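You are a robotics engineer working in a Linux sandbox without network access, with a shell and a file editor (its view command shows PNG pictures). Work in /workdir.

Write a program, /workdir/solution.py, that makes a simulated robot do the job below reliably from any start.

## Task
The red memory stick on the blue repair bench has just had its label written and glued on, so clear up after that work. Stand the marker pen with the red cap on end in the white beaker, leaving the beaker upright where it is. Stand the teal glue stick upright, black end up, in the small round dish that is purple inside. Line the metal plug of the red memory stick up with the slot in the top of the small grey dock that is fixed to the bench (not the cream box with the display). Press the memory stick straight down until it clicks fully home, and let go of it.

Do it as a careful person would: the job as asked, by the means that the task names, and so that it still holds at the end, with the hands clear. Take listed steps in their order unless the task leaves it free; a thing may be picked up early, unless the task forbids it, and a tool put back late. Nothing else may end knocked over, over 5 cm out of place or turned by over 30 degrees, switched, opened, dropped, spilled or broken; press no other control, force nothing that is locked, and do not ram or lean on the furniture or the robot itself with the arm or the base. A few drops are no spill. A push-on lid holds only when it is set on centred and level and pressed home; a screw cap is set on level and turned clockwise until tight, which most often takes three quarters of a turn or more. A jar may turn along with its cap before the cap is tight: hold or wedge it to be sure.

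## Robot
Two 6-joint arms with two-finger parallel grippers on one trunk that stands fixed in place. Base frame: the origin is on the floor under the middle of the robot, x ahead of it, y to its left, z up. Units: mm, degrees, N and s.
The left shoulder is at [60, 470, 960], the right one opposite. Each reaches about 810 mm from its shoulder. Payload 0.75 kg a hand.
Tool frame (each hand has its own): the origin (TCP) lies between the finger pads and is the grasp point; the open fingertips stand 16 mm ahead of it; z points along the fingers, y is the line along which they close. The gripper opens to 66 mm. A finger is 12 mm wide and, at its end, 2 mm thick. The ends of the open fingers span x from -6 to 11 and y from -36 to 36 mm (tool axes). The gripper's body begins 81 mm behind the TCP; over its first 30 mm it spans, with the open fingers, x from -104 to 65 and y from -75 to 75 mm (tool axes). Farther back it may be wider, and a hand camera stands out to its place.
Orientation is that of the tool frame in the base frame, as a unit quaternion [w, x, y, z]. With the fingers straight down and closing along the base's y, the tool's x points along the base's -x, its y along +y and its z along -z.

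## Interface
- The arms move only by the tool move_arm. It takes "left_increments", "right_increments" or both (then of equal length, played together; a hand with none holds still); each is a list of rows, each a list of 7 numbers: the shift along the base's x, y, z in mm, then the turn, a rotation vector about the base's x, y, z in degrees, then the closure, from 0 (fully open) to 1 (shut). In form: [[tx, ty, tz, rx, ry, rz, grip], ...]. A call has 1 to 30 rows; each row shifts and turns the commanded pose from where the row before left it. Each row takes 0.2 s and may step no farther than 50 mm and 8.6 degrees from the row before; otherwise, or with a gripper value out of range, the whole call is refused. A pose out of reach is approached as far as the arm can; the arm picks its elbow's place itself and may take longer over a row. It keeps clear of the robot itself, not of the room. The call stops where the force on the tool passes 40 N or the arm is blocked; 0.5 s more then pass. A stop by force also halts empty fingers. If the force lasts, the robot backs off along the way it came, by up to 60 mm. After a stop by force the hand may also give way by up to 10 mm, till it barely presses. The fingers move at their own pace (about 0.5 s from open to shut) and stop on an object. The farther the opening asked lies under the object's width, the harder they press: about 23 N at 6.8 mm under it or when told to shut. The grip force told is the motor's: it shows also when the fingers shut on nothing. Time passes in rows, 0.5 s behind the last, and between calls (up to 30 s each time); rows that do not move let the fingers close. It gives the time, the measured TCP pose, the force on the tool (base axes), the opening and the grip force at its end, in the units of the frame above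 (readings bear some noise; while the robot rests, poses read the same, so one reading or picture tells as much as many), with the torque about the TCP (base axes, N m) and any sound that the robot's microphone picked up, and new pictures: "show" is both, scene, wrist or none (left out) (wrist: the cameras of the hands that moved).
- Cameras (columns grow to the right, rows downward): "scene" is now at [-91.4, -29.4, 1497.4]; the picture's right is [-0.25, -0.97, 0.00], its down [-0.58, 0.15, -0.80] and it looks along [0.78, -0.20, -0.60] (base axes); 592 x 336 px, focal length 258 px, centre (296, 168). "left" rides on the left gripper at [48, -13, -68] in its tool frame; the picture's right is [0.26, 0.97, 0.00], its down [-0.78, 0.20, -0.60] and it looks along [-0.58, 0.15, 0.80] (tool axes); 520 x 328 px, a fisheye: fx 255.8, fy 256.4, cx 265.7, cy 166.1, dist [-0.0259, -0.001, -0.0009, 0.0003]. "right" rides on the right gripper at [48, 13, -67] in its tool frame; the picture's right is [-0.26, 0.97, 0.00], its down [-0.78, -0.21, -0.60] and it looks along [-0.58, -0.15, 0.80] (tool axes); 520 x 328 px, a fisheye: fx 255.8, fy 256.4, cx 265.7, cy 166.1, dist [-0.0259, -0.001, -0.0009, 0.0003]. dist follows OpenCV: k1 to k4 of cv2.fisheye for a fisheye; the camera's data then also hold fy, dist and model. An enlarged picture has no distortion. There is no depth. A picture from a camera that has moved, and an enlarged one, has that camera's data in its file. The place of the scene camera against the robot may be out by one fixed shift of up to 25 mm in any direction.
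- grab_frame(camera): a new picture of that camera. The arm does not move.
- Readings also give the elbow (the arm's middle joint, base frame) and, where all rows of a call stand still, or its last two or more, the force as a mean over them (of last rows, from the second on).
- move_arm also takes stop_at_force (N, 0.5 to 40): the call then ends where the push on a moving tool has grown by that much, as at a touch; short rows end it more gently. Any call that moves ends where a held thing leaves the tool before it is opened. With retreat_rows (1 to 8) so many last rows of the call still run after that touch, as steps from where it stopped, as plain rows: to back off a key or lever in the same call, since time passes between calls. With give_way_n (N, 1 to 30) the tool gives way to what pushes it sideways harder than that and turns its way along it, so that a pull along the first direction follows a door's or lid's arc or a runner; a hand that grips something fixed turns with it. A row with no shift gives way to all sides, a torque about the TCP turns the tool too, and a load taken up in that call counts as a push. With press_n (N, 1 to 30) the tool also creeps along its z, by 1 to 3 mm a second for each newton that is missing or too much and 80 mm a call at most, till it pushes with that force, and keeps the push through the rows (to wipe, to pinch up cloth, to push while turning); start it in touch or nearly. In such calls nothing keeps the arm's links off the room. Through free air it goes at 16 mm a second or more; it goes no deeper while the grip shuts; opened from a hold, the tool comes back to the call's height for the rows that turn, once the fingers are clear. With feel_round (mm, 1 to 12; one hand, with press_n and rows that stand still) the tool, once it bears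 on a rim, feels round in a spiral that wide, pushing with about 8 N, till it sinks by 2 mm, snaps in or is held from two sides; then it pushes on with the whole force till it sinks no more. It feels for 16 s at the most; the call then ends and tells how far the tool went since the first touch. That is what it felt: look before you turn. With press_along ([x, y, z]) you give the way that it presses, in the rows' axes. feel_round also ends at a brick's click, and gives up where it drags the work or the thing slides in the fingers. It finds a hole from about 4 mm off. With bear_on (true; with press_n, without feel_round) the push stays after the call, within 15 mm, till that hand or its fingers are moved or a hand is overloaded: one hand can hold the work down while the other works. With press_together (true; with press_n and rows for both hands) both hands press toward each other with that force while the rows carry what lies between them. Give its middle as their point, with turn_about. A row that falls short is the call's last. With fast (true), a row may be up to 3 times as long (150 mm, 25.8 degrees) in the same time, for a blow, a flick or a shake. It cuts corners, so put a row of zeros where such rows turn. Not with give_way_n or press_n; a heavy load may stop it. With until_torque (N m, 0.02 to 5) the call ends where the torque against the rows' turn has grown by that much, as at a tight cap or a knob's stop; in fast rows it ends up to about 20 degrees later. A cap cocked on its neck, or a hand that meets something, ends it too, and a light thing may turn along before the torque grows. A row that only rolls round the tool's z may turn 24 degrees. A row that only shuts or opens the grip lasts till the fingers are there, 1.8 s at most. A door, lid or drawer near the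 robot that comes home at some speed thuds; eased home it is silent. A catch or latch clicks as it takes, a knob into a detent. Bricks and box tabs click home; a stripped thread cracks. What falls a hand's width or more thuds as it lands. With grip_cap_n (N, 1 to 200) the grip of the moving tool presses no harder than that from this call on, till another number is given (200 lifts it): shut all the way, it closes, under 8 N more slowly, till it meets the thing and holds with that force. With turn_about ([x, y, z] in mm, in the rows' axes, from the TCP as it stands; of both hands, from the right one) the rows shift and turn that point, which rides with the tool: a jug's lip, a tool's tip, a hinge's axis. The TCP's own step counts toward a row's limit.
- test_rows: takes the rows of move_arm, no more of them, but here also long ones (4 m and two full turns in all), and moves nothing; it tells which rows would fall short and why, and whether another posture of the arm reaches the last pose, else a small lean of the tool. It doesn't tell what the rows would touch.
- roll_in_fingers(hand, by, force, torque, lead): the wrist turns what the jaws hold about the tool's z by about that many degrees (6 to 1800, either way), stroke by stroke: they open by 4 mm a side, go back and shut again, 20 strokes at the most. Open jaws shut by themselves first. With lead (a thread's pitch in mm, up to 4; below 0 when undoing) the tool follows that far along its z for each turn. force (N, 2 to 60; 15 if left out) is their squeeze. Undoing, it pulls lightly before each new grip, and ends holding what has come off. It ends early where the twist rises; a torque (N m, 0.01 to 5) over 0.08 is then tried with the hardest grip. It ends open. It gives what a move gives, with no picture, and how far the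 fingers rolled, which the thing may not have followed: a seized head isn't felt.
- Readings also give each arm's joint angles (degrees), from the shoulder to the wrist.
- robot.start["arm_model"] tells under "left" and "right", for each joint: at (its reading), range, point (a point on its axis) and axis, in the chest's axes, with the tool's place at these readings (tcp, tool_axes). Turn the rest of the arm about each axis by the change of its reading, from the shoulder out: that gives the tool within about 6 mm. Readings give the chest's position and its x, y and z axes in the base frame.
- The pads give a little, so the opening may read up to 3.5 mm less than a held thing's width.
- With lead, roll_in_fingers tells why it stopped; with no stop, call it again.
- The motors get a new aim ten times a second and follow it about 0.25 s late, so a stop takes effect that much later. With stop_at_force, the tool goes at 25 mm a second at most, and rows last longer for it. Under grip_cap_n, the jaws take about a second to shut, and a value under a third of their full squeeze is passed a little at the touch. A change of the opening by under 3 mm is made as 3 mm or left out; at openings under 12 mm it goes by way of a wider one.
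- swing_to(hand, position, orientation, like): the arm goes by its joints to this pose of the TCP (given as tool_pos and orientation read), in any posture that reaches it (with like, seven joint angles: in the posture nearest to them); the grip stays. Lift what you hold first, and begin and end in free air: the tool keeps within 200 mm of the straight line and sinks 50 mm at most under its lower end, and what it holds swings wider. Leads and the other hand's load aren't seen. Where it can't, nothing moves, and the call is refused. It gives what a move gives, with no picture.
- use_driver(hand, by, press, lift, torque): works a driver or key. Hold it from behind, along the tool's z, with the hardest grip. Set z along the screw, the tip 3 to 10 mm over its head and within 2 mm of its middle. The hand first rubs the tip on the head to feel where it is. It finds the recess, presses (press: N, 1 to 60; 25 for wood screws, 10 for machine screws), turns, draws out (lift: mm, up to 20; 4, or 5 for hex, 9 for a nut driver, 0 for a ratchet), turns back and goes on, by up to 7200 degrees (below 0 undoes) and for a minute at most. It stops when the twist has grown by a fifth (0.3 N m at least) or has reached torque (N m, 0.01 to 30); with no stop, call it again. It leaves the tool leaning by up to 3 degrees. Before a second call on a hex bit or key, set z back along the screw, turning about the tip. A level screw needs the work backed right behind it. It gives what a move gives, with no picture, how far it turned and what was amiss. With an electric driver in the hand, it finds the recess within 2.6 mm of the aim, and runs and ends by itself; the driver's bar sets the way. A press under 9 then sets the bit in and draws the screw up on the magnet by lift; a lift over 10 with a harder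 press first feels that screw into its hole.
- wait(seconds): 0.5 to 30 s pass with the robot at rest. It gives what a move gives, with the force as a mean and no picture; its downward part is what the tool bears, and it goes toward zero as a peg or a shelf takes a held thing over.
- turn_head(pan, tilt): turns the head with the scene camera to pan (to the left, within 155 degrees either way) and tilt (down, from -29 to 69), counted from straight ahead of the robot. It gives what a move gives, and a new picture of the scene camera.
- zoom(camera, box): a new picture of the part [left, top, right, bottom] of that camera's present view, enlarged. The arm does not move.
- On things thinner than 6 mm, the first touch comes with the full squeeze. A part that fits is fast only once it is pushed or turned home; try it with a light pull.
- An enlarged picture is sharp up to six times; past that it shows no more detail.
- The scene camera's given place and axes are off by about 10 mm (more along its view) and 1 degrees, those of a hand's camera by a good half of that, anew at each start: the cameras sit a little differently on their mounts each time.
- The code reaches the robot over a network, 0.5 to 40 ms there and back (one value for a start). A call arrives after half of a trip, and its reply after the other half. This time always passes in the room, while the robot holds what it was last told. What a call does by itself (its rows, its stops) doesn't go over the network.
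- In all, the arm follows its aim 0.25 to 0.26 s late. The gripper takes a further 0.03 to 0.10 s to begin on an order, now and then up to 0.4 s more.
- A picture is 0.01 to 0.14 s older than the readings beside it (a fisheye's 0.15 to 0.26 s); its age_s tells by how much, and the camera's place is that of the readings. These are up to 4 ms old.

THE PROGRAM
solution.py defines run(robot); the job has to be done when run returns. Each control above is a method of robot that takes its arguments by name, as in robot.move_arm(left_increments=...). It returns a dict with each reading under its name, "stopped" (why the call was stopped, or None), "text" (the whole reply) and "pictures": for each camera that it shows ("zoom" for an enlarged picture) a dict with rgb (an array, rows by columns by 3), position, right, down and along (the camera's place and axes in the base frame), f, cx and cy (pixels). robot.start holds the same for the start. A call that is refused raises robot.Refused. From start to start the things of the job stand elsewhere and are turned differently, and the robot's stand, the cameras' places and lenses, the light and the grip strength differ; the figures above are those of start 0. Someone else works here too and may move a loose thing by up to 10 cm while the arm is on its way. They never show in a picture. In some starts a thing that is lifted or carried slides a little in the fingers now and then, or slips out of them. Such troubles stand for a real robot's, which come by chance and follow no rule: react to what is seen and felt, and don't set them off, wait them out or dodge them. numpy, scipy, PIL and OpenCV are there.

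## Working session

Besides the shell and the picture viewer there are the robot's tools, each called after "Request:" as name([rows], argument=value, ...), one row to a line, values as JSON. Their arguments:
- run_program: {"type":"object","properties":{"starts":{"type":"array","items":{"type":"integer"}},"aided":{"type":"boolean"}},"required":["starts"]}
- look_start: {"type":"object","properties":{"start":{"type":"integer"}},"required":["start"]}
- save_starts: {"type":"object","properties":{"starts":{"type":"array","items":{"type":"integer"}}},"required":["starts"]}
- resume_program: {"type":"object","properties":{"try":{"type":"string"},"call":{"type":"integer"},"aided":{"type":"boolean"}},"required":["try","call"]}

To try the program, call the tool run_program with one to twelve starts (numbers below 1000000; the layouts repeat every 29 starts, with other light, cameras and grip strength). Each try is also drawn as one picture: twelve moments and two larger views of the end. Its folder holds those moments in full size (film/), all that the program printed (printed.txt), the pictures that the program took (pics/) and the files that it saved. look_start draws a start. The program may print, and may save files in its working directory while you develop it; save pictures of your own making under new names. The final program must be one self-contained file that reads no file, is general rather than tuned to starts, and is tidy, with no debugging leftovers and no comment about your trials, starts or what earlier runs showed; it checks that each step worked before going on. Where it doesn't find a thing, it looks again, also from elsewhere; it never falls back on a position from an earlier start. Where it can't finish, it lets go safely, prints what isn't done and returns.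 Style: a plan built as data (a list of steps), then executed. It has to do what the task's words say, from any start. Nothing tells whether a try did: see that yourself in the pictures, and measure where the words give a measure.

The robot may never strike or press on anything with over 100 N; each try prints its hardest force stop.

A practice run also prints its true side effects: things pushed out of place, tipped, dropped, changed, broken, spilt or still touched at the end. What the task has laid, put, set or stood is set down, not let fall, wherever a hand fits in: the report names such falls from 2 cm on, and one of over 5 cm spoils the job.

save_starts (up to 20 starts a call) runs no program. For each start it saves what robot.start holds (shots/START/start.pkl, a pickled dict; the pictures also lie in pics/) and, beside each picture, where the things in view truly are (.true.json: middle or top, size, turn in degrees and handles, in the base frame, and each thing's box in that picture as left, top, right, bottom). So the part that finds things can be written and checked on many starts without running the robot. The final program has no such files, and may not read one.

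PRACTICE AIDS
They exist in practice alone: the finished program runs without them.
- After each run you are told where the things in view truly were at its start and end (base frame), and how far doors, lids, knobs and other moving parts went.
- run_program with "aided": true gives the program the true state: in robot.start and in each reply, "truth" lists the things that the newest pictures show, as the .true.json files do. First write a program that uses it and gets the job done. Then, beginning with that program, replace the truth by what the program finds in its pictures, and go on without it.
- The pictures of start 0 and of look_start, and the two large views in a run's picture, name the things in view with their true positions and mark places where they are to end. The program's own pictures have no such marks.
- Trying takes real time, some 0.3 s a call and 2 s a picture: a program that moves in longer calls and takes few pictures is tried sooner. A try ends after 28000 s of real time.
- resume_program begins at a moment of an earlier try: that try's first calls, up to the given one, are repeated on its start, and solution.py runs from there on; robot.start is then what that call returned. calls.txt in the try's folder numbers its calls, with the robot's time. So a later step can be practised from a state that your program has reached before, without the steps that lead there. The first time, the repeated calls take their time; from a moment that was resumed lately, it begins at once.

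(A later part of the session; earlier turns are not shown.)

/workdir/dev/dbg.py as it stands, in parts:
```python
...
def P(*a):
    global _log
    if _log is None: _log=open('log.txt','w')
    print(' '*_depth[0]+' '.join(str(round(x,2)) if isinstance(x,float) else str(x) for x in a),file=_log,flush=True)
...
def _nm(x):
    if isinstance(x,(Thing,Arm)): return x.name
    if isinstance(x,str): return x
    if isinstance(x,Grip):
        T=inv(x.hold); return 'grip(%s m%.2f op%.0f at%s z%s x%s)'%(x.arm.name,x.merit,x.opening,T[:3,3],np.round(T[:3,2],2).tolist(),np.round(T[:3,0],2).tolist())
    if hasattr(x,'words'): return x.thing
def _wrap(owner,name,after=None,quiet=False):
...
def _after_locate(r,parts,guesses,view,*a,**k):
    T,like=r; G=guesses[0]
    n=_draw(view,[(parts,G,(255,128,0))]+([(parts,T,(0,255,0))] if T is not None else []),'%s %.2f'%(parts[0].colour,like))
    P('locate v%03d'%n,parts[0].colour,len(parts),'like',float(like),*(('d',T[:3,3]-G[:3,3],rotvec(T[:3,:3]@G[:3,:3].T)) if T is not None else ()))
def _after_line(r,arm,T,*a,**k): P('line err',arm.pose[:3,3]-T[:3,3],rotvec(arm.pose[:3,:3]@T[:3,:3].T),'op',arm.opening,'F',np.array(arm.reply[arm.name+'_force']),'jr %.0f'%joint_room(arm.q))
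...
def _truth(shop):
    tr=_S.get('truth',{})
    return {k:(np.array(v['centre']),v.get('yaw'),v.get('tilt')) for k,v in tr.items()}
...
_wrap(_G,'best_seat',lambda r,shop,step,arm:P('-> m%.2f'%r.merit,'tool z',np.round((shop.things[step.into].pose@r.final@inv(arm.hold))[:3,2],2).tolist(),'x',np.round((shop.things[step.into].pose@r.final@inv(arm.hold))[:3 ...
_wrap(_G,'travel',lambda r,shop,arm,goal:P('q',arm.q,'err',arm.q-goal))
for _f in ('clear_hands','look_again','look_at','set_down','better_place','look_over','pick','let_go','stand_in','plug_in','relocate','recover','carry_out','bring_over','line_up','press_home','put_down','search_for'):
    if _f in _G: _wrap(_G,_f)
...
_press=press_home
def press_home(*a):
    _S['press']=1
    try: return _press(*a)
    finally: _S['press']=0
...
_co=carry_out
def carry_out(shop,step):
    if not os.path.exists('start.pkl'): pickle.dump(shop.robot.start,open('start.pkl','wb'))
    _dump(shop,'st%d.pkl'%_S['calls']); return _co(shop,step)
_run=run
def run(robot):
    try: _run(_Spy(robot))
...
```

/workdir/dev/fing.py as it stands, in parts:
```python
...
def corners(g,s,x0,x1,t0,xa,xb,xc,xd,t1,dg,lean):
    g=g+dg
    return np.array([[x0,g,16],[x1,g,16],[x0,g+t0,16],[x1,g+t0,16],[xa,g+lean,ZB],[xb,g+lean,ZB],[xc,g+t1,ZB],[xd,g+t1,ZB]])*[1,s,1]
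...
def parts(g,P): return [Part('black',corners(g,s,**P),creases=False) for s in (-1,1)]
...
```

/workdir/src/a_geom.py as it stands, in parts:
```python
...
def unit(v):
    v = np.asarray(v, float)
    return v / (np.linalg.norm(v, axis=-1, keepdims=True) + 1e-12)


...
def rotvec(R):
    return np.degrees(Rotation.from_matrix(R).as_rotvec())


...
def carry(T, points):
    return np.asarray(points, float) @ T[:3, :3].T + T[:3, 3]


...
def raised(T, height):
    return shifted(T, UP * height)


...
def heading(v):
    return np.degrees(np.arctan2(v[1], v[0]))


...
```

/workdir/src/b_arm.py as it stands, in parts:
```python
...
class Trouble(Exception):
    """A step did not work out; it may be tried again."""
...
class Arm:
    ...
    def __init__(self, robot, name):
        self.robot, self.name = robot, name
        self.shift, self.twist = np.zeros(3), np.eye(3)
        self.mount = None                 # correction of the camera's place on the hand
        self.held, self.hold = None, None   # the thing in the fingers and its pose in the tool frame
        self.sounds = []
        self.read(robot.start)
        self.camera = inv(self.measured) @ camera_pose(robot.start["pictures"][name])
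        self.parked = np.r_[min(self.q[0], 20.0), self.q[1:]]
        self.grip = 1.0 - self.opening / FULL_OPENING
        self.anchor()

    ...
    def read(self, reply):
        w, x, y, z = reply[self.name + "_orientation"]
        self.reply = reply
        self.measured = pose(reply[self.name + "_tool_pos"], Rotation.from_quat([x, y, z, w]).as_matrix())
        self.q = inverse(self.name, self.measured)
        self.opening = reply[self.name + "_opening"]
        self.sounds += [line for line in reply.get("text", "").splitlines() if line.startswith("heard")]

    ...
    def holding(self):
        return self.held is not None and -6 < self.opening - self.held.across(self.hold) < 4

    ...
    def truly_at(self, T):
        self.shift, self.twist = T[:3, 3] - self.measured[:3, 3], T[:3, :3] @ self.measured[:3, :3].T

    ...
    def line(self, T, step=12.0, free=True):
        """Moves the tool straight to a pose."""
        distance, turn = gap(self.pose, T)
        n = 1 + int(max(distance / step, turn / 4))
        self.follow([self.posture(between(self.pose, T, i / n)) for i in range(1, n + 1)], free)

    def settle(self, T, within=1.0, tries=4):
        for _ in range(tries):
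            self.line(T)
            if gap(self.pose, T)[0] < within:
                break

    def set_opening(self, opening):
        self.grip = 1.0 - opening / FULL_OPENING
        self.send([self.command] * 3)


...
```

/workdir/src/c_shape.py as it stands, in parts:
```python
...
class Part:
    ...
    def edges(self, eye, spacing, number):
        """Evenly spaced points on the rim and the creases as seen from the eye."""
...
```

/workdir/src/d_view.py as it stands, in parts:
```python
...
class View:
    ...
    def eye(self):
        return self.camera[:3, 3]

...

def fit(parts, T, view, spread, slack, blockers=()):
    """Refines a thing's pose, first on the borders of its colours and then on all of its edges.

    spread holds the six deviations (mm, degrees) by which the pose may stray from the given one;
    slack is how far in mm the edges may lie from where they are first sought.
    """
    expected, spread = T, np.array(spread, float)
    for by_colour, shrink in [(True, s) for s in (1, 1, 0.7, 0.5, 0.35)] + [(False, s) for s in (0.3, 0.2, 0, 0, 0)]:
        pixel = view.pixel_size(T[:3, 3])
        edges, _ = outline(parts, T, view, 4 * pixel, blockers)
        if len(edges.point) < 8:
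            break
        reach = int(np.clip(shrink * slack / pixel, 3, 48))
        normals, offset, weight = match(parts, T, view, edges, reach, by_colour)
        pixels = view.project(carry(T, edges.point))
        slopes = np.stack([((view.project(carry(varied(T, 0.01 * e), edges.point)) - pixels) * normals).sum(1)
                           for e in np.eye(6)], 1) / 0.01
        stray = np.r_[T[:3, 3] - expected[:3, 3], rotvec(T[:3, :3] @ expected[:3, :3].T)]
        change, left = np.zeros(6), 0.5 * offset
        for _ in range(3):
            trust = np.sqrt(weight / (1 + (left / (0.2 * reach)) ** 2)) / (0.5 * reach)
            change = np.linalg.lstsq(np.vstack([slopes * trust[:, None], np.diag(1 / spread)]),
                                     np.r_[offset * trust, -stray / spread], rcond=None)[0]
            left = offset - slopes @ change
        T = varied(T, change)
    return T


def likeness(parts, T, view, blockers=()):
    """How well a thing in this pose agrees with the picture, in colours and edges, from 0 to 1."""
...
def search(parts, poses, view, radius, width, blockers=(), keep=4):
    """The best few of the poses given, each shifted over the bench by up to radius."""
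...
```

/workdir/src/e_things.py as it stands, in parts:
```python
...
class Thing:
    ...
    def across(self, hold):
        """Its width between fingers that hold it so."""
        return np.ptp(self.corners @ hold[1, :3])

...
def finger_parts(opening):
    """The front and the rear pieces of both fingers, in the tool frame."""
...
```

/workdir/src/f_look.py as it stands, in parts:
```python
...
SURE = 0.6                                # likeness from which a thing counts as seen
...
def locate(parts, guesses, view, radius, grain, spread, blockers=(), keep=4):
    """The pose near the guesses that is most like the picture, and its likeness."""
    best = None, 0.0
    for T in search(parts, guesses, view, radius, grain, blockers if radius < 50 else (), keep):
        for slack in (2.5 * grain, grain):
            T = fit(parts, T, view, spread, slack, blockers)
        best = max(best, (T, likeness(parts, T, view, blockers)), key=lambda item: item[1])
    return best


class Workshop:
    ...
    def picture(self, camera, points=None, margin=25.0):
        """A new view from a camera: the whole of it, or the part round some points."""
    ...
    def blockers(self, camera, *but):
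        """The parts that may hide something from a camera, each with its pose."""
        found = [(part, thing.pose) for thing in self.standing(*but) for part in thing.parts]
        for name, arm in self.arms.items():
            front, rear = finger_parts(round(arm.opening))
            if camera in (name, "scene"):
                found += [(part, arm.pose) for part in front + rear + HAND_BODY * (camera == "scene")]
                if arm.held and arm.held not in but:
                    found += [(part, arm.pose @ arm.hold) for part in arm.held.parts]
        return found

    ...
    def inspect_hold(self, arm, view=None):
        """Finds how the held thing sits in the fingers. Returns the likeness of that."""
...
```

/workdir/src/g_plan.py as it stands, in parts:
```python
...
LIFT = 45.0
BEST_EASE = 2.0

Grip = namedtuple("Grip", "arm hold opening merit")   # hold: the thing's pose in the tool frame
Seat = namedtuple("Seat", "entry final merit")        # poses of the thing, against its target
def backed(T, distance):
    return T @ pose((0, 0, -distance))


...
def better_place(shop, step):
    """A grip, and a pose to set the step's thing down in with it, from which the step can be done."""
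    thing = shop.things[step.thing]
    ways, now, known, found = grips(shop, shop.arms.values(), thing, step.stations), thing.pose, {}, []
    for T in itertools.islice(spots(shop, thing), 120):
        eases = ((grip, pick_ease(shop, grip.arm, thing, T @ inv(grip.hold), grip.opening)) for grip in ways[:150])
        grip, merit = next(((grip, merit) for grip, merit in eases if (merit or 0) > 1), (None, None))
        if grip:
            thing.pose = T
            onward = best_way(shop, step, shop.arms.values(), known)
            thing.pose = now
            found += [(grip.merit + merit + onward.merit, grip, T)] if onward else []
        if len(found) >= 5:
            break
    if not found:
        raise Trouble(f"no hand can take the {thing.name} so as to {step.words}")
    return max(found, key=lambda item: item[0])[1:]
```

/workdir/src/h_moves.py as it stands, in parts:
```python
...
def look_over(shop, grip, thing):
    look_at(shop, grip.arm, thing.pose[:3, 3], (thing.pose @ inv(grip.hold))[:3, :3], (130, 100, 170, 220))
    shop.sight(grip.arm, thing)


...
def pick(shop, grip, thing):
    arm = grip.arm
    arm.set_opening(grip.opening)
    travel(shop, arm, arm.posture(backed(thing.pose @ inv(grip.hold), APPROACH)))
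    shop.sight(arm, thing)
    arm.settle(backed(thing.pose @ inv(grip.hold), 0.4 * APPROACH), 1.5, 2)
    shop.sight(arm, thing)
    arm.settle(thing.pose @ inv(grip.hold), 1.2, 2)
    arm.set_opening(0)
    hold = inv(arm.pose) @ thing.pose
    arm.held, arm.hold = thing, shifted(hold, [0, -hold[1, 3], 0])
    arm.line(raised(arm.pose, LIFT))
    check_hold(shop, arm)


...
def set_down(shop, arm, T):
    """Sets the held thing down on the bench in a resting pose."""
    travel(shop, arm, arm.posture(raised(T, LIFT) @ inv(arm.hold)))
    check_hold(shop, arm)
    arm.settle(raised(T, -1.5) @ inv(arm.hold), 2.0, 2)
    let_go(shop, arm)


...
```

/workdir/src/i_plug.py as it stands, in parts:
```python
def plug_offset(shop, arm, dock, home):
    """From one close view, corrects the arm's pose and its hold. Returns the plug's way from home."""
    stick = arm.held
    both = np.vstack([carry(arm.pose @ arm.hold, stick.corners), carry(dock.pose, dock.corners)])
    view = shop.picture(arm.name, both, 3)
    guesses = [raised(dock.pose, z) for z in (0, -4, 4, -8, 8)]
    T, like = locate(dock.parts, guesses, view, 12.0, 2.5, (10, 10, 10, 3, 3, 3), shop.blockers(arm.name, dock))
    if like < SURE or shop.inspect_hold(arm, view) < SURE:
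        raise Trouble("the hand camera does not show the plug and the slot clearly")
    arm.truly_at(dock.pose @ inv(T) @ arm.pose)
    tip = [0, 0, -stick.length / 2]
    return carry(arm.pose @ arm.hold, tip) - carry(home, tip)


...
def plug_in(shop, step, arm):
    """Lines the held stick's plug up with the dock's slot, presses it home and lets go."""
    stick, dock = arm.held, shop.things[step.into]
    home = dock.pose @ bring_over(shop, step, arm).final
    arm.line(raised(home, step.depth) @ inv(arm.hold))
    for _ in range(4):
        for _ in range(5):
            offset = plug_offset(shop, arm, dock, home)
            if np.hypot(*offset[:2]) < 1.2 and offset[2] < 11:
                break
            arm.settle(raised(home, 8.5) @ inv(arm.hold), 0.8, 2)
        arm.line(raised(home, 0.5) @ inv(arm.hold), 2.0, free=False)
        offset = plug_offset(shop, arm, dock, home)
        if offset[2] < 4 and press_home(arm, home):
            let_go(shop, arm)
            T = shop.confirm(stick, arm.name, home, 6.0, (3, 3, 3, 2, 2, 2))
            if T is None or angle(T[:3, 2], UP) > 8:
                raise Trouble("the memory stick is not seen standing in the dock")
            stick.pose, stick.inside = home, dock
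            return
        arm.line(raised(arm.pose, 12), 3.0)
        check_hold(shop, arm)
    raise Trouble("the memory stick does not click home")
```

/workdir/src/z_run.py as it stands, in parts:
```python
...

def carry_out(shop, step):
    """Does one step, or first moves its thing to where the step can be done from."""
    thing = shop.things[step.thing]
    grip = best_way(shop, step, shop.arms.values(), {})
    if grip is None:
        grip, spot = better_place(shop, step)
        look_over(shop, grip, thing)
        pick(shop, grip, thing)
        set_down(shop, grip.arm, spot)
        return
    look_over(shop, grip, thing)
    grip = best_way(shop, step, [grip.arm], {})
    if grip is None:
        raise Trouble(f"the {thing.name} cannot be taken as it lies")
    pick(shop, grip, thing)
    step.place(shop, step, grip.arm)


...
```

View /tmp/a.png

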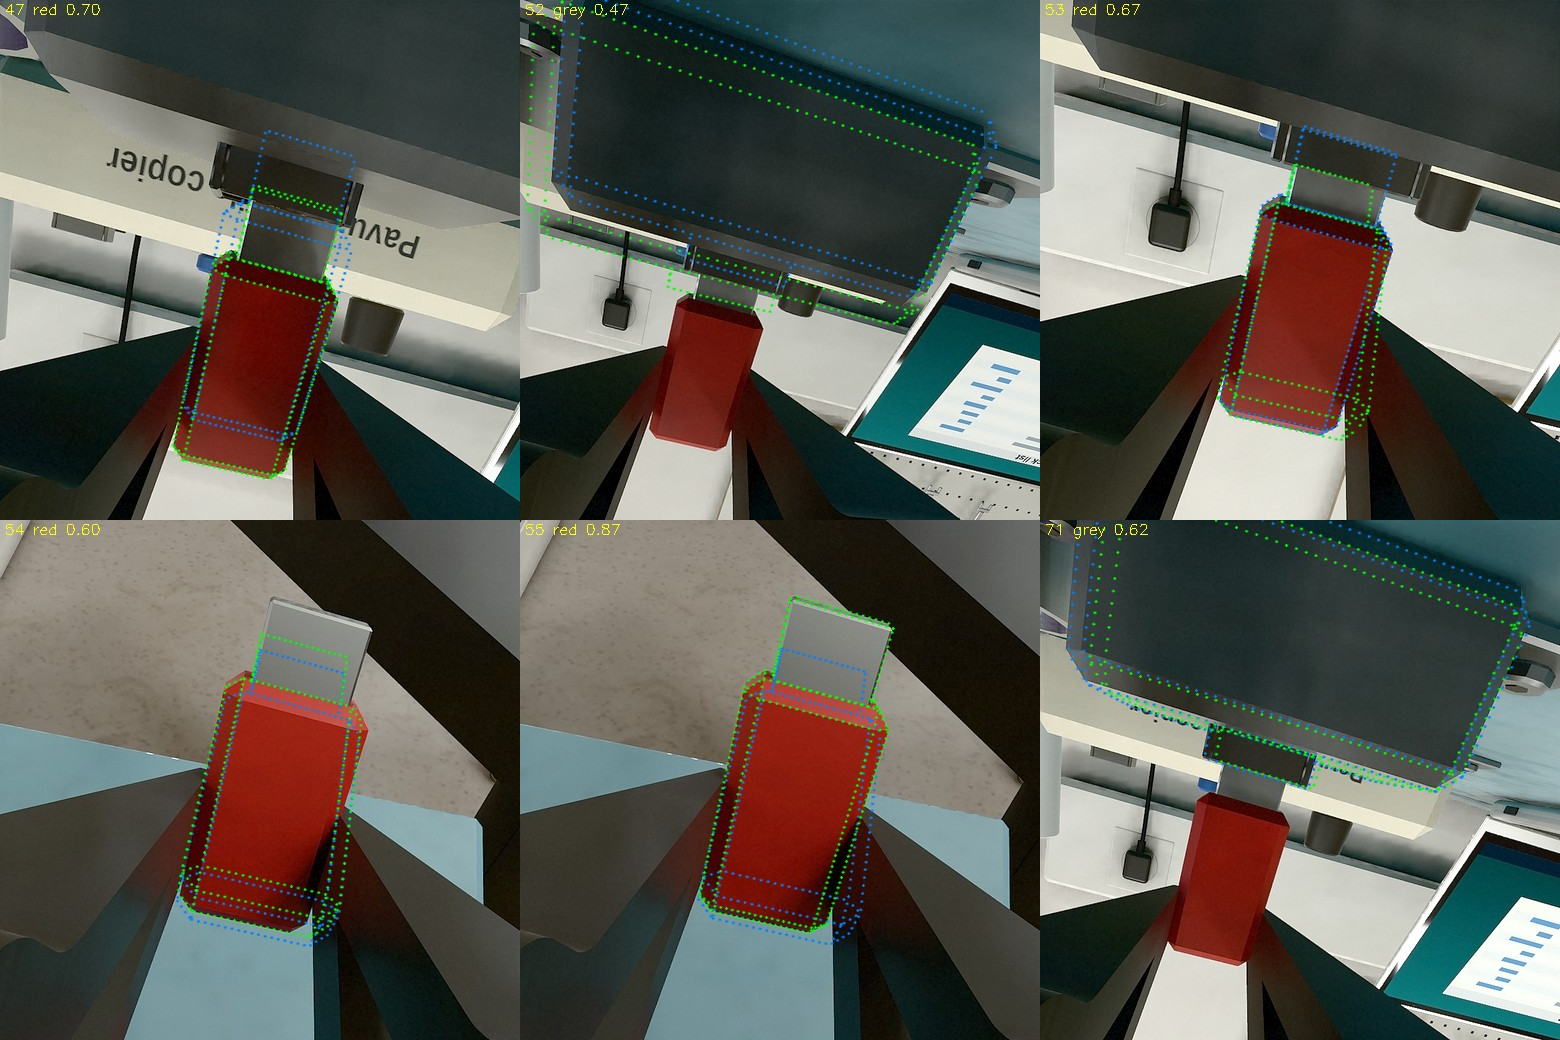

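```bash
cd /workdir && python - <<'E'
def sub(p,a,b):
    s=open(p).read(); assert a in s,(p,a); open(p,'w').write(s.replace(a,b))
sub('src/e_things.py','return np.ptp(self.corners @ hold[1, :3])','return np.ptp(self.corners[:, :2] @ unit(hold[1, :2]))')
sub('src/b_arm.py','return self.held is not None and -6 < self.opening - self.held.across(self.hold) < 4','return self.held is not None and 3 < self.opening < self.held.across(self.hold) + 8')
sub('src/b_arm.py','''        self.parked = np.r_[min(self.q[0], 20.0), self.q[1:]]
''','''        self.parked = np.r_[min(self.q[0], 20.0), self.q[1:]] + [0, -4, 12, 0, -8, 0]   # aside and drawn in
''')
sub('src/h_moves.py','''    arm.settle(thing.pose @ inv(grip.hold), 1.2, 2)
    arm.set_opening(0)
''','''    arm.line(backed(thing.pose @ inv(grip.hold), 3))
    arm.set_opening(thing.across(grip.hold) + 4)
    arm.settle(thing.pose @ inv(grip.hold), 1.0, 2)
    arm.set_opening(0)
''')
V='src/d_view.py'
sub(V,'''def fit(parts, T, view, spread, slack, blockers=()):
    """Refines a thing's pose, first on the borders of its colours and then on all of its edges.

    spread holds the six deviations (mm, degrees) by which the pose may stray from the given one;
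    slack is how far in mm the edges may lie from where they are first sought.
    """
    expected, spread = T, np.array(spread, float)
    for by_colour, shrink in [(True, s) for s in (1, 1, 0.7, 0.5, 0.35)] + [(False, s) for s in (0.3, 0.2, 0, 0, 0)]:
''','''def straying(T, expected):
    return np.r_[T[:3, 3] - expected[:3, 3], rotvec(T[:3, :3] @ expected[:3, :3].T)]


def fit(parts, T, view, spread, slack, blockers=(), colours=True):
    """Refines a thing's pose, first on the borders of its colours and then on all of its edges.

    spread holds the six deviations (mm, degrees) by which the pose may stray from the given one;
    slack is how far in mm the edges may lie from where they are first sought.
    """
    expected, spread = T, np.array(spread, float)
    for by_colour, shrink in [(colours, s) for s in (1, 1, 0.7, 0.5, 0.35)] + [(False, s) for s in (0.3, 0.2, 0, 0, 0)]:
''')
sub(V,'''        stray = np.r_[T[:3, 3] - expected[:3, 3], rotvec(T[:3, :3] @ expected[:3, :3].T)]
        change, left = np.zeros(6), 0.5 * offset
''','''        stray, change, left = straying(T, expected), np.zeros(6), 0.5 * offset
''')
F='src/f_look.py'
sub(F,'''    best = None, 0.0
    for T in search(parts, guesses, view, radius, grain, blockers if radius < 50 else (), keep):
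        for slack in (2.5 * grain, grain):
            T = fit(parts, T, view, spread, slack, blockers)
        best = max(best, (T, likeness(parts, T, view, blockers)), key=lambda item: item[1])
    return best
''','''    found = [fit(parts, guesses[0], view, spread, 0.6 * grain, blockers, colours=False)]
    for T in search(parts, guesses, view, radius, grain, blockers, keep):
        for slack in (2.5 * grain, grain):
            T = fit(parts, T, view, spread, slack, blockers)
        found.append(T)
    return max(((T, likeness(parts, T, view, blockers)) for T in found),
               key=lambda item: item[1] - 0.02 * min(np.linalg.norm(straying(item[0], guesses[0]) / spread), 4))
''')
sub(F,'''        front, rear = finger_parts(round(arm.opening))
        T, like = locate(thing.parts, guesses, view, 10.0, 3.0, (5, 0.7, 5, 1.5, 6, 1.5),
                         [(part, np.eye(4)) for part in front + rear])
''','''        blockers = [(part, inv(arm.pose) @ place) for part, place in self.blockers(arm.name, thing)
                    if part.colour != "white"]
        T, like = locate(thing.parts, guesses, view, 10.0, 3.0, (5, 0.7, 5, 1.5, 6, 1.5), blockers)
''')
sub('src/z_run.py','''    if grip is None:
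        grip, spot = better_place(shop, step)
        look_over(shop, grip, thing)
        pick(shop, grip, thing)
        set_down(shop, grip.arm, spot)
        return
''','''    awkward = grip is None or (first_try and grip.merit < FAIR_MERIT)
    way, spot = better_place(shop, step) if awkward else (None, None)
    if way:
        look_over(shop, way, thing)
        pick(shop, way, thing)
        set_down(shop, way.arm, spot)
        return
    if grip is None:
        raise Trouble(f"no hand can take the {thing.name} so as to {step.words}")
''')
sub('src/z_run.py','def carry_out(shop, step):','def carry_out(shop, step, first_try):')
sub('src/z_run.py','carry_out(shop, step)\n','carry_out(shop, step, tries[step.words] == 1)\n')
sub('src/g_plan.py','''    if not found:
        raise Trouble(f"no hand can take the {thing.name} so as to {step.words}")
    return max(found, key=lambda item: item[0])[1:]''','''    return max(found, key=lambda item: item[0], default=(0, None, None))[1:]''')
sub('src/g_plan.py','''found += [(grip.merit + merit + onward.merit, grip, T)] if onward else []''','''found += [(grip.merit + merit + onward.merit, grip, T)] if onward and onward.merit > FAIR_MERIT else []''')
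sub('src/g_plan.py','''BEST_EASE = 2.0
''','''BEST_EASE = 2.0
FAIR_MERIT = 2.2   # of picking and seating together; under it the thing is better moved first
''')
I='src/i_plug.py'
s=open(I).read()
a=s.index('def plug_offset'); b=s.index('def press_home')
s=s[:a]+'''def plug_offset(shop, arm, home, doubt):
    """From one close view, corrects the arm's pose and its hold. Returns the plug's way from home.

    doubt is how far, in mm, the arm may be from where it is thought to be.
    """
    stick, dock = arm.held, shop.things["dock"]
    both = np.vstack([carry(arm.pose @ arm.hold, stick.corners), carry(dock.pose, dock.corners)])
    view = shop.picture(arm.name, both, 3)
    guesses = [raised(dock.pose, share * doubt) for share in (0, -0.3, 0.3, -0.6, 0.6)]
    T, like = locate(dock.parts, guesses, view, doubt, 2.5, doubt * np.repeat([0.7, 0.2], 3),
                     shop.blockers(arm.name, dock))
    if like > SURE:
        arm.truly_at(dock.pose @ inv(T) @ arm.pose)
        view.camera = dock.pose @ inv(T) @ view.camera
    if shop.inspect_hold(arm, view) < SURE or like < SURE and doubt > 5:
        raise Trouble("the hand camera does not show the plug and the slot clearly")
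    tip = [0, 0, -stick.length / 2]
    return carry(arm.pose @ arm.hold, tip) - carry(home, tip)


'''+s[b:]
open(I,'w').write(s)
sub(I,'''        for _ in range(5):
            offset = plug_offset(shop, arm, dock, home)
            if np.hypot(*offset[:2]) < 1.2 and offset[2] < 11:
                break
''','''        for doubt in (15, 8, 4, 4, 4):
            offset = plug_offset(shop, arm, home, doubt)
            if doubt < 15 and np.hypot(*offset[:2]) < 1.2 and offset[2] < 11:
                break
''')
sub(I,'''        offset = plug_offset(shop, arm, dock, home)
        if offset[2] < 4 and press_home(arm, home):''','''        if plug_offset(shop, arm, home, 1.5)[2] < 4.5 and press_home(arm, home):''')
D='dev/dbg.py'
sub(D,'def carry_out(shop,step):','def carry_out(shop,step,*a):'); sub(D,'return _co(shop,step)','return _co(shop,step,*a)')
sub(D,"    P('locate v%03d'%n","""    if parts[0].colour=='grey' or a[2][1]<1 or like<.75 and like>.4:
        pk=lambda p:(p.colour,p.corners)
        pickle.dump(dict(png=cv2.imencode('.png',view.rgb.astype(np.uint8))[1],camera=view.camera,focal=view.focal,centre=view.centre,dist=view.dist,parts=[pk(p) for p in parts],guesses=guesses,args=a[:3],blockers=[(pk(p),B) for p,B in a[3]],T=T,like=like,truth=_truth(None)),open('v%03d.pkl'%n,'wb'))
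    P('locate v%03d'%n""")
sub(D,"P('q',arm.q,'err',arm.q-goal)","P('q',arm.q,'err',arm.q-goal,'op',arm.opening)")
sub(D,"'better_place',","")
sub(D,"_run=run\n","_wrap(_G,'better_place',lambda r,*a:P('->',_nm(r[0]),None if r[1] is None else (r[1][:3,3],heading(r[1][:3,2]))))\n_run=run\n")
E
cat > dev/sum.sh <<'E'
#!/bin/bash
for d in /workdir/runs/$1*; do echo "== $(basename $d) $(grep END $d/log.txt) $(grep -c '^carry_out' $d/log.txt) rounds, $(grep -c 'better_place' $d/log.txt) reloc"; grep -E "TROUBLE|TEXT|Error|cpu [1-9][0-9]" $d/log.txt | grep -v "END\|heard: snap" | cut -c1-170; grep -v "^Trouble" $d/printed.txt | grep -v "All steps"; done
E
chmod +x dev/sum.sh; dev/mk.sh dev/dbg.py; python -c "exec(open('/workdir/solution.py').read())"
```

```text
(no output)
```

Request:
run_program(starts=[48,51,35,50,30,37,43,46], aided=true)

```text
start 48: the program ran to its end; ended at 227 s after 162 calls; force stops 0; side effects: none; picture: runs/019_start48/film.png
truly, at the start (base frame, mm): marker pen middle [505.0, -124.0, 909.0], turned -58.0 degrees; rinsing beaker middle [637.0, -204.0, 960.0], turned 58.0 degrees; bed glue dauber middle [450.0, 129.0, 949.0], turned 7.0 degrees; glue dish middle [510.0, 64.0, 908.0], turned 67.0 degrees; memory stick dock middle [552.0, 127.0, 915.0], turned -135.0 degrees; first aid cabinet door middle [429.0, -642.0, 1530.0], turned to 0.0 degrees (shut 0.0, open 105.0)
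truly, at the end (base frame, mm): marker pen middle [632.0, -197.0, 971.0], turned 9.0 degrees; rinsing beaker middle [637.0, -204.0, 960.0], turned 58.0 degrees; bed glue dauber middle [506.0, 62.0, 953.0], turned 7.0 degrees; glue dish middle [510.0, 64.0, 908.0], turned 67.0 degrees; memory stick dock middle [552.0, 127.0, 915.0], turned -135.0 degrees
truly, parts that move: first aid cabinet door turns from 0 (shut) to 105 (open) degrees: 0 at the start, 0 to 0 on the way, 0 at the end; writer copy button slides from 0 (shut) to 3 (open) mm: -0 at the start, -0 to -0 on the way, -0 at the end; writer file dial turns from 0 (shut) to 120 (open) degrees: 0 at the start, 0 to 0 on the way, 0 at the end; laptop power button slides from 0 (shut) to 2 (open) mm: -0 at the start, -0 to -0 on the way, -0 at the end
All steps are done.

start 51: the program ran to its end; ended at 169 s after 126 calls; force stops 0; side effects: none; picture: runs/019_start51/film.png
truly, at the start (base frame, mm): marker pen middle [330.0, 84.0, 909.0], turned 106.0 degrees; rinsing beaker middle [493.0, -63.0, 960.0], turned -116.0 degrees; bed glue dauber middle [235.0, 211.0, 949.0], turned -179.0 degrees; glue dish middle [466.0, 234.0, 906.0], turned -112.0 degrees; memory stick dock middle [410.0, 269.0, 915.0], turned -135.0 degrees; memory stick middle [276.0, 191.0, 904.0], turned 135.0 degrees; writer copy button middle [511.0, 151.0, 944.0], slid to -0.0 (shut 0.0, open 3.0); first aid cabinet door middle [287.0, -500.0, 1530.0], turned to 0.0 degrees (shut 0.0, open 105.0); writer file dial middle [555.0, 194.0, 950.0], turned to 0.0 degrees (shut 0.0, open 120.0); timing belt middle [566.0, 438.0, 903.0], turned -133.0 degrees
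truly, at the end (base frame, mm): marker pen middle [499.0, -51.0, 970.0], turned -111.0 degrees; rinsing beaker middle [493.0, -62.0, 960.0], turned -116.0 degrees; bed glue dauber middle [465.0, 235.0, 952.0], turned -165.0 degrees; glue dish middle [466.0, 234.0, 906.0], turned -112.0 degrees; memory stick dock middle [410.0, 269.0, 915.0], turned -135.0 degrees; memory stick middle [410.0, 269.0, 946.0], turned 44.0 degrees; writer file dial middle [555.0, 194.0, 950.0], turned to 0.0 degrees (shut 0.0, open 120.0); writer copy button middle [511.0, 151.0, 944.0], slid to -0.0 (shut 0.0, open 3.0); timing belt middle [566.0, 438.0, 903.0], turned -133.0 degrees; first aid cabinet door middle [287.0, -500.0, 1530.0], turned to 0.0 degrees (shut 0.0, open 105.0)
truly, parts that move: writer copy button slides from 0 (shut) to 3 (open) mm: -0 at the start, -0 to -0 on the way, -0 at the end; first aid cabinet door turns from 0 (shut) to 105 (open) degrees: 0 at the start, 0 to 0 on the way, 0 at the end; writer file dial turns from 0 (shut) to 120 (open) degrees: 0 at the start, 0 to 0 on the way, 0 at the end; laptop power button slides from 0 (shut) to 2 (open) mm: -0 at the start, -0 to -0 on the way, -0 at the end
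All steps are done.

start 35: the program ran to its end; ended at 303 s after 225 calls; force stops 0; side effects: none; picture: runs/019_start35/film.png
truly, at the start (base frame, mm): marker pen middle [481.0, 55.0, 909.0], turned 131.0 degrees; rinsing beaker middle [650.0, -175.0, 960.0], turned 123.0 degrees; bed glue dauber middle [460.0, 198.0, 949.0], turned -35.0 degrees; glue dish middle [549.0, 115.0, 906.0], turned 55.0 degrees; memory stick dock middle [552.0, 198.0, 915.0], turned -135.0 degrees; memory stick middle [418.0, 121.0, 904.0], turned 135.0 degrees; first aid cabinet door middle [429.0, -571.0, 1530.0], turned to 0.0 degrees (shut 0.0, open 105.0)
truly, at the end (base frame, mm): marker pen middle [650.0, -173.0, 971.0], turned 27.0 degrees; rinsing beaker middle [650.0, -175.0, 960.0], turned 123.0 degrees; bed glue dauber middle [548.0, 114.0, 952.0], turned -34.0 degrees; glue dish middle [549.0, 115.0, 906.0], turned 56.0 degrees; memory stick dock middle [552.0, 198.0, 915.0], turned -135.0 degrees; memory stick middle [552.0, 198.0, 946.0], turned 45.0 degrees; timing belt middle [707.0, 368.0, 903.0], turned -133.0 degrees
truly, parts that move: first aid cabinet door turns from 0 (shut) to 105 (open) degrees: 0 at the start, 0 to 0 on the way, 0 at the end; writer copy button slides from 0 (shut) to 3 (open) mm: -0 at the start, -0 to -0 on the way, -0 at the end; writer file dial turns from 0 (shut) to 120 (open) degrees: 0 at the start, 0 to 0 on the way, 0 at the end; laptop power button slides from 0 (shut) to 2 (open) mm: -0 at the start, -0 to -0 on the way, -0 at the end
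Trouble: the memory stick is not seen standing in the dock
Trouble: no hand can take the memory stick so as to press the memory stick into the dock
Trouble: the memory stick is not where it was
Trouble: the memory stick is not where it was
Trouble: the memory stick is not where it was
Trouble: the memory stick is not where it was
Trouble: the memory stick is not where it was
Not done: press the memory stick into the dock

start 50: the program ran to its end; ended at 660 s after 859 calls; force stops 0; side effects: none; picture: runs/019_start50/film.png
truly, at the start (base frame, mm): marker pen middle [530.0, -16.0, 909.0], turned -57.0 degrees; rinsing beaker middle [657.0, -159.0, 960.0], turned 164.0 degrees; bed glue dauber middle [536.0, 163.0, 949.0], turned -80.0 degrees; glue dish middle [610.0, 74.0, 906.0], turned -179.0 degrees; memory stick dock middle [587.0, 163.0, 915.0], turned -135.0 degrees; memory stick middle [453.0, 85.0, 904.0], turned 135.0 degrees; first aid cabinet door middle [464.0, -606.0, 1530.0], turned to 0.0 degrees (shut 0.0, open 105.0)
truly, at the end (base frame, mm): marker pen middle [479.0, -29.0, 909.0], turned -57.0 degrees; rinsing beaker middle [657.0, -159.0, 960.0], turned 164.0 degrees; bed glue dauber middle [609.0, 76.0, 952.0], turned -66.0 degrees; glue dish middle [610.0, 74.0, 906.0], turned -179.0 degrees; memory stick dock middle [587.0, 163.0, 915.0], turned -135.0 degrees; memory stick middle [453.0, 85.0, 904.0], turned 135.0 degrees; timing belt middle [742.0, 332.0, 903.0], turned -133.0 degrees
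truly, parts that move: first aid cabinet door turns from 0 (shut) to 105 (open) degrees: 0 at the start, 0 to 0 on the way, 0 at the end; writer file dial turns from 0 (shut) to 120 (open) degrees: 0 at the start, 0 to 0 on the way, 0 at the end; writer copy button slides from 0 (shut) to 3 (open) mm: -0 at the start, -0 to -0 on the way, -0 at the end; laptop power button slides from 0 (shut) to 2 (open) mm: -0 at the start, -0 to -0 on the way, -0 at the end
Trouble: not seen: beaker
Trouble: not seen: beaker
Trouble: no hand can take the memory stick so as to press the memory stick into the dock
Trouble: no hand can take the memory stick so as to press the memory stick into the dock
Trouble: no hand can take the memory stick so as to press the memory stick into the dock
Trouble: no hand can take the memory stick so as to press the memory stick into the dock
Trouble: no hand can take the memory stick so as to press the memory stick into the dock
Trouble: no hand can take the memory stick so as to press the memory stick into the dock
Trouble: no hand can take the memory stick so as to press the memory stick into the dock
Not done: stand the marker pen in the beaker
Not done: press the memory stick into the dock

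start 30: the program ran to its end; ended at 162 s after 128 calls; force stops 0; side effects: none; picture: runs/019_start30/film.png
truly, at the start (base frame, mm): marker pen middle [477.0, 58.0, 909.0], turned -80.0 degrees; rinsing beaker middle [626.0, -171.0, 960.0], turned 139.0 degrees; bed glue dauber middle [435.0, 158.0, 949.0], turned -147.0 degrees; glue dish middle [581.0, 112.0, 906.0], turned -86.0 degrees; memory stick dock middle [516.0, 163.0, 915.0], turned -135.0 degrees; memory stick middle [382.0, 85.0, 904.0], turned 135.0 degrees
truly, at the end (base frame, mm): marker pen middle [621.0, -161.0, 971.0], turned -33.0 degrees; rinsing beaker middle [626.0, -171.0, 960.0], turned 139.0 degrees; bed glue dauber middle [579.0, 111.0, 952.0], turned -143.0 degrees; glue dish middle [581.0, 112.0, 906.0], turned -86.0 degrees; memory stick dock middle [516.0, 163.0, 915.0], turned -135.0 degrees; memory stick middle [516.0, 163.0, 946.0], turned 44.0 degrees; timing belt middle [672.0, 332.0, 903.0], turned -133.0 degrees; writer file dial middle [661.0, 88.0, 950.0], turned to 0.0 degrees (shut 0.0, open 120.0); writer copy button middle [617.0, 45.0, 944.0], slid to -0.0 (shut 0.0, open 3.0); first aid cabinet door middle [393.0, -606.0, 1530.0], turned to 0.0 degrees (shut 0.0, open 105.0)
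truly, parts that move: writer file dial turns from 0 (shut) to 120 (open) degrees: 0 at the start, 0 to 0 on the way, 0 at the end; writer copy button slides from 0 (shut) to 3 (open) mm: -0 at the start, -0 to -0 on the way, -0 at the end; first aid cabinet door turns from 0 (shut) to 105 (open) degrees: 0 at the start, 0 to 0 on the way, 0 at the end; laptop power button slides from 0 (shut) to 2 (open) mm: -0 at the start, -0 to -0 on the way, -0 at the end; laptop lid turns from 0 (shut) to 125 (open) degrees: 108.1 at the start, 108.1 to 108.1 on the way, 108.1 at the end
All steps are done.

start 37: the program ran to its end; ended at 202 s after 150 calls; force stops 0; side effects: none; picture: runs/019_start37/film.png
truly, at the start (base frame, mm): marker pen middle [578.0, -83.0, 909.0], turned -123.0 degrees; rinsing beaker middle [653.0, -177.0, 960.0], turned -139.0 degrees; bed glue dauber middle [605.0, 194.0, 949.0], turned -117.0 degrees; glue dish middle [561.0, 29.0, 906.0], turned 120.0 degrees; memory stick dock middle [622.0, 127.0, 915.0], turned -135.0 degrees
truly, at the end (base frame, mm): marker pen middle [652.0, -181.0, 971.0], turned 1.0 degrees; rinsing beaker middle [653.0, -177.0, 960.0], turned -139.0 degrees; bed glue dauber middle [560.0, 29.0, 952.0], turned -132.0 degrees; glue dish middle [561.0, 29.0, 906.0], turned 120.0 degrees; memory stick dock middle [622.0, 127.0, 915.0], turned -135.0 degrees
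truly, parts that move: writer file dial turns from 0 (shut) to 120 (open) degrees: 0 at the start, 0 to 0 on the way, 0 at the end; writer copy button slides from 0 (shut) to 3 (open) mm: -0 at the start, -0 to -0 on the way, -0 at the end; laptop power button slides from 0 (shut) to 2 (open) mm: -0 at the start, -0 to -0 on the way, -0 at the end
All steps are done.

start 43: the program ran to its end; ended at 198 s after 144 calls; force stops 0; side effects: none; picture: runs/019_start43/film.png
truly, at the start (base frame, mm): marker pen middle [488.0, -64.0, 909.0], turned 135.0 degrees; rinsing beaker middle [623.0, -193.0, 960.0], turned 31.0 degrees; bed glue dauber middle [529.0, 174.0, 949.0], turned -158.0 degrees; glue dish middle [501.0, 35.0, 906.0], turned 158.0 degrees; memory stick dock middle [552.0, 127.0, 915.0], turned -135.0 degrees
truly, at the end (base frame, mm): marker pen middle [632.0, -187.0, 969.0], turned 56.0 degrees; rinsing beaker middle [623.0, -193.0, 960.0], turned 31.0 degrees; bed glue dauber middle [501.0, 34.0, 952.0], turned -158.0 degrees; glue dish middle [501.0, 35.0, 906.0], turned 158.0 degrees; memory stick dock middle [552.0, 127.0, 915.0], turned -135.0 degrees
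truly, parts that move: writer file dial turns from 0 (shut) to 120 (open) degrees: 0 at the start, 0 to 0 on the way, 0 at the end; writer copy button slides from 0 (shut) to 3 (open) mm: -0 at the start, -0 to -0 on the way, -0 at the end; laptop power button slides from 0 (shut) to 2 (open) mm: -0 at the start, -0 to -0 on the way, -0 at the end
All steps are done.

start 46: the program ran to its end; ended at 171 s after 128 calls; force stops 0; side effects: none; picture: runs/019_start46/film.png
truly, at the start (base frame, mm): marker pen middle [482.0, -35.0, 909.0], turned -47.0 degrees; rinsing beaker middle [665.0, -215.0, 960.0], turned 136.0 degrees; bed glue dauber middle [576.0, 95.0, 949.0], turned -154.0 degrees; glue dish middle [511.0, 26.0, 906.0], turned -136.0 degrees; memory stick dock middle [552.0, 127.0, 915.0], turned -135.0 degrees
truly, at the end (base frame, mm): marker pen middle [661.0, -215.0, 971.0], turned -15.0 degrees; rinsing beaker middle [665.0, -215.0, 960.0], turned 136.0 degrees; bed glue dauber middle [510.0, 27.0, 952.0], turned -153.0 degrees; glue dish middle [511.0, 26.0, 906.0], turned -136.0 degrees; memory stick dock middle [552.0, 127.0, 915.0], turned -135.0 degrees
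truly, parts that move: writer file dial turns from 0 (shut) to 120 (open) degrees: 0 at the start, 0 to 0 on the way, 0 at the end; writer copy button slides from 0 (shut) to 3 (open) mm: -0 at the start, -0 to -0 on the way, -0 at the end; laptop power button slides from 0 (shut) to 2 (open) mm: -0 at the start, -0 to -0 on the way, -0 at the end
All steps are done.
```

```bash
cd /workdir; dev/sum.sh 019
```

```text
== 019_start30 END calls 128 cpu 31.9 3 rounds, 0 reloc
== 019_start35 END calls 225 cpu 81.98 10 rounds, 7 reloc
 TROUBLE the memory stick is not seen standing in the dock
 TROUBLE no hand can take the memory stick so as to press the memory stick into the dock
   TROUBLE the memory stick is not where it was
   TROUBLE the memory stick is not where it was
   TROUBLE the memory stick is not where it was
   TROUBLE the memory stick is not where it was
   TROUBLE the memory stick is not where it was
Not done: press the memory stick into the dock
== 019_start37 END calls 150 cpu 33.54 4 rounds, 1 reloc
== 019_start43 END calls 144 cpu 38.19 4 rounds, 1 reloc
== 019_start46 END calls 128 cpu 37.09 3 rounds, 0 reloc
  TEXT heard: pop
== 019_start48 END calls 162 cpu 43.69 4 rounds, 1 reloc
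== 019_start50 END calls 859 cpu 357.4 9 rounds, 8 reloc
 TROUBLE no hand can take the memory stick so as to press the memory stick into the dock
 TROUBLE no hand can take the memory stick so as to press the memory stick into the dock
 TROUBLE no hand can take the memory stick so as to press the memory stick into the dock
 TROUBLE no hand can take the memory stick so as to press the memory stick into the dock
 TROUBLE no hand can take the memory stick so as to press the memory stick into the dock
 TROUBLE no hand can take the memory stick so as to press the memory stick into the dock
 TROUBLE no hand can take the memory stick so as to press the memory stick into the dock
Not done: stand the marker pen in the beaker
Not done: press the memory stick into the dock
== 019_start51 END calls 126 cpu 34.54 3 rounds, 0 reloc
```

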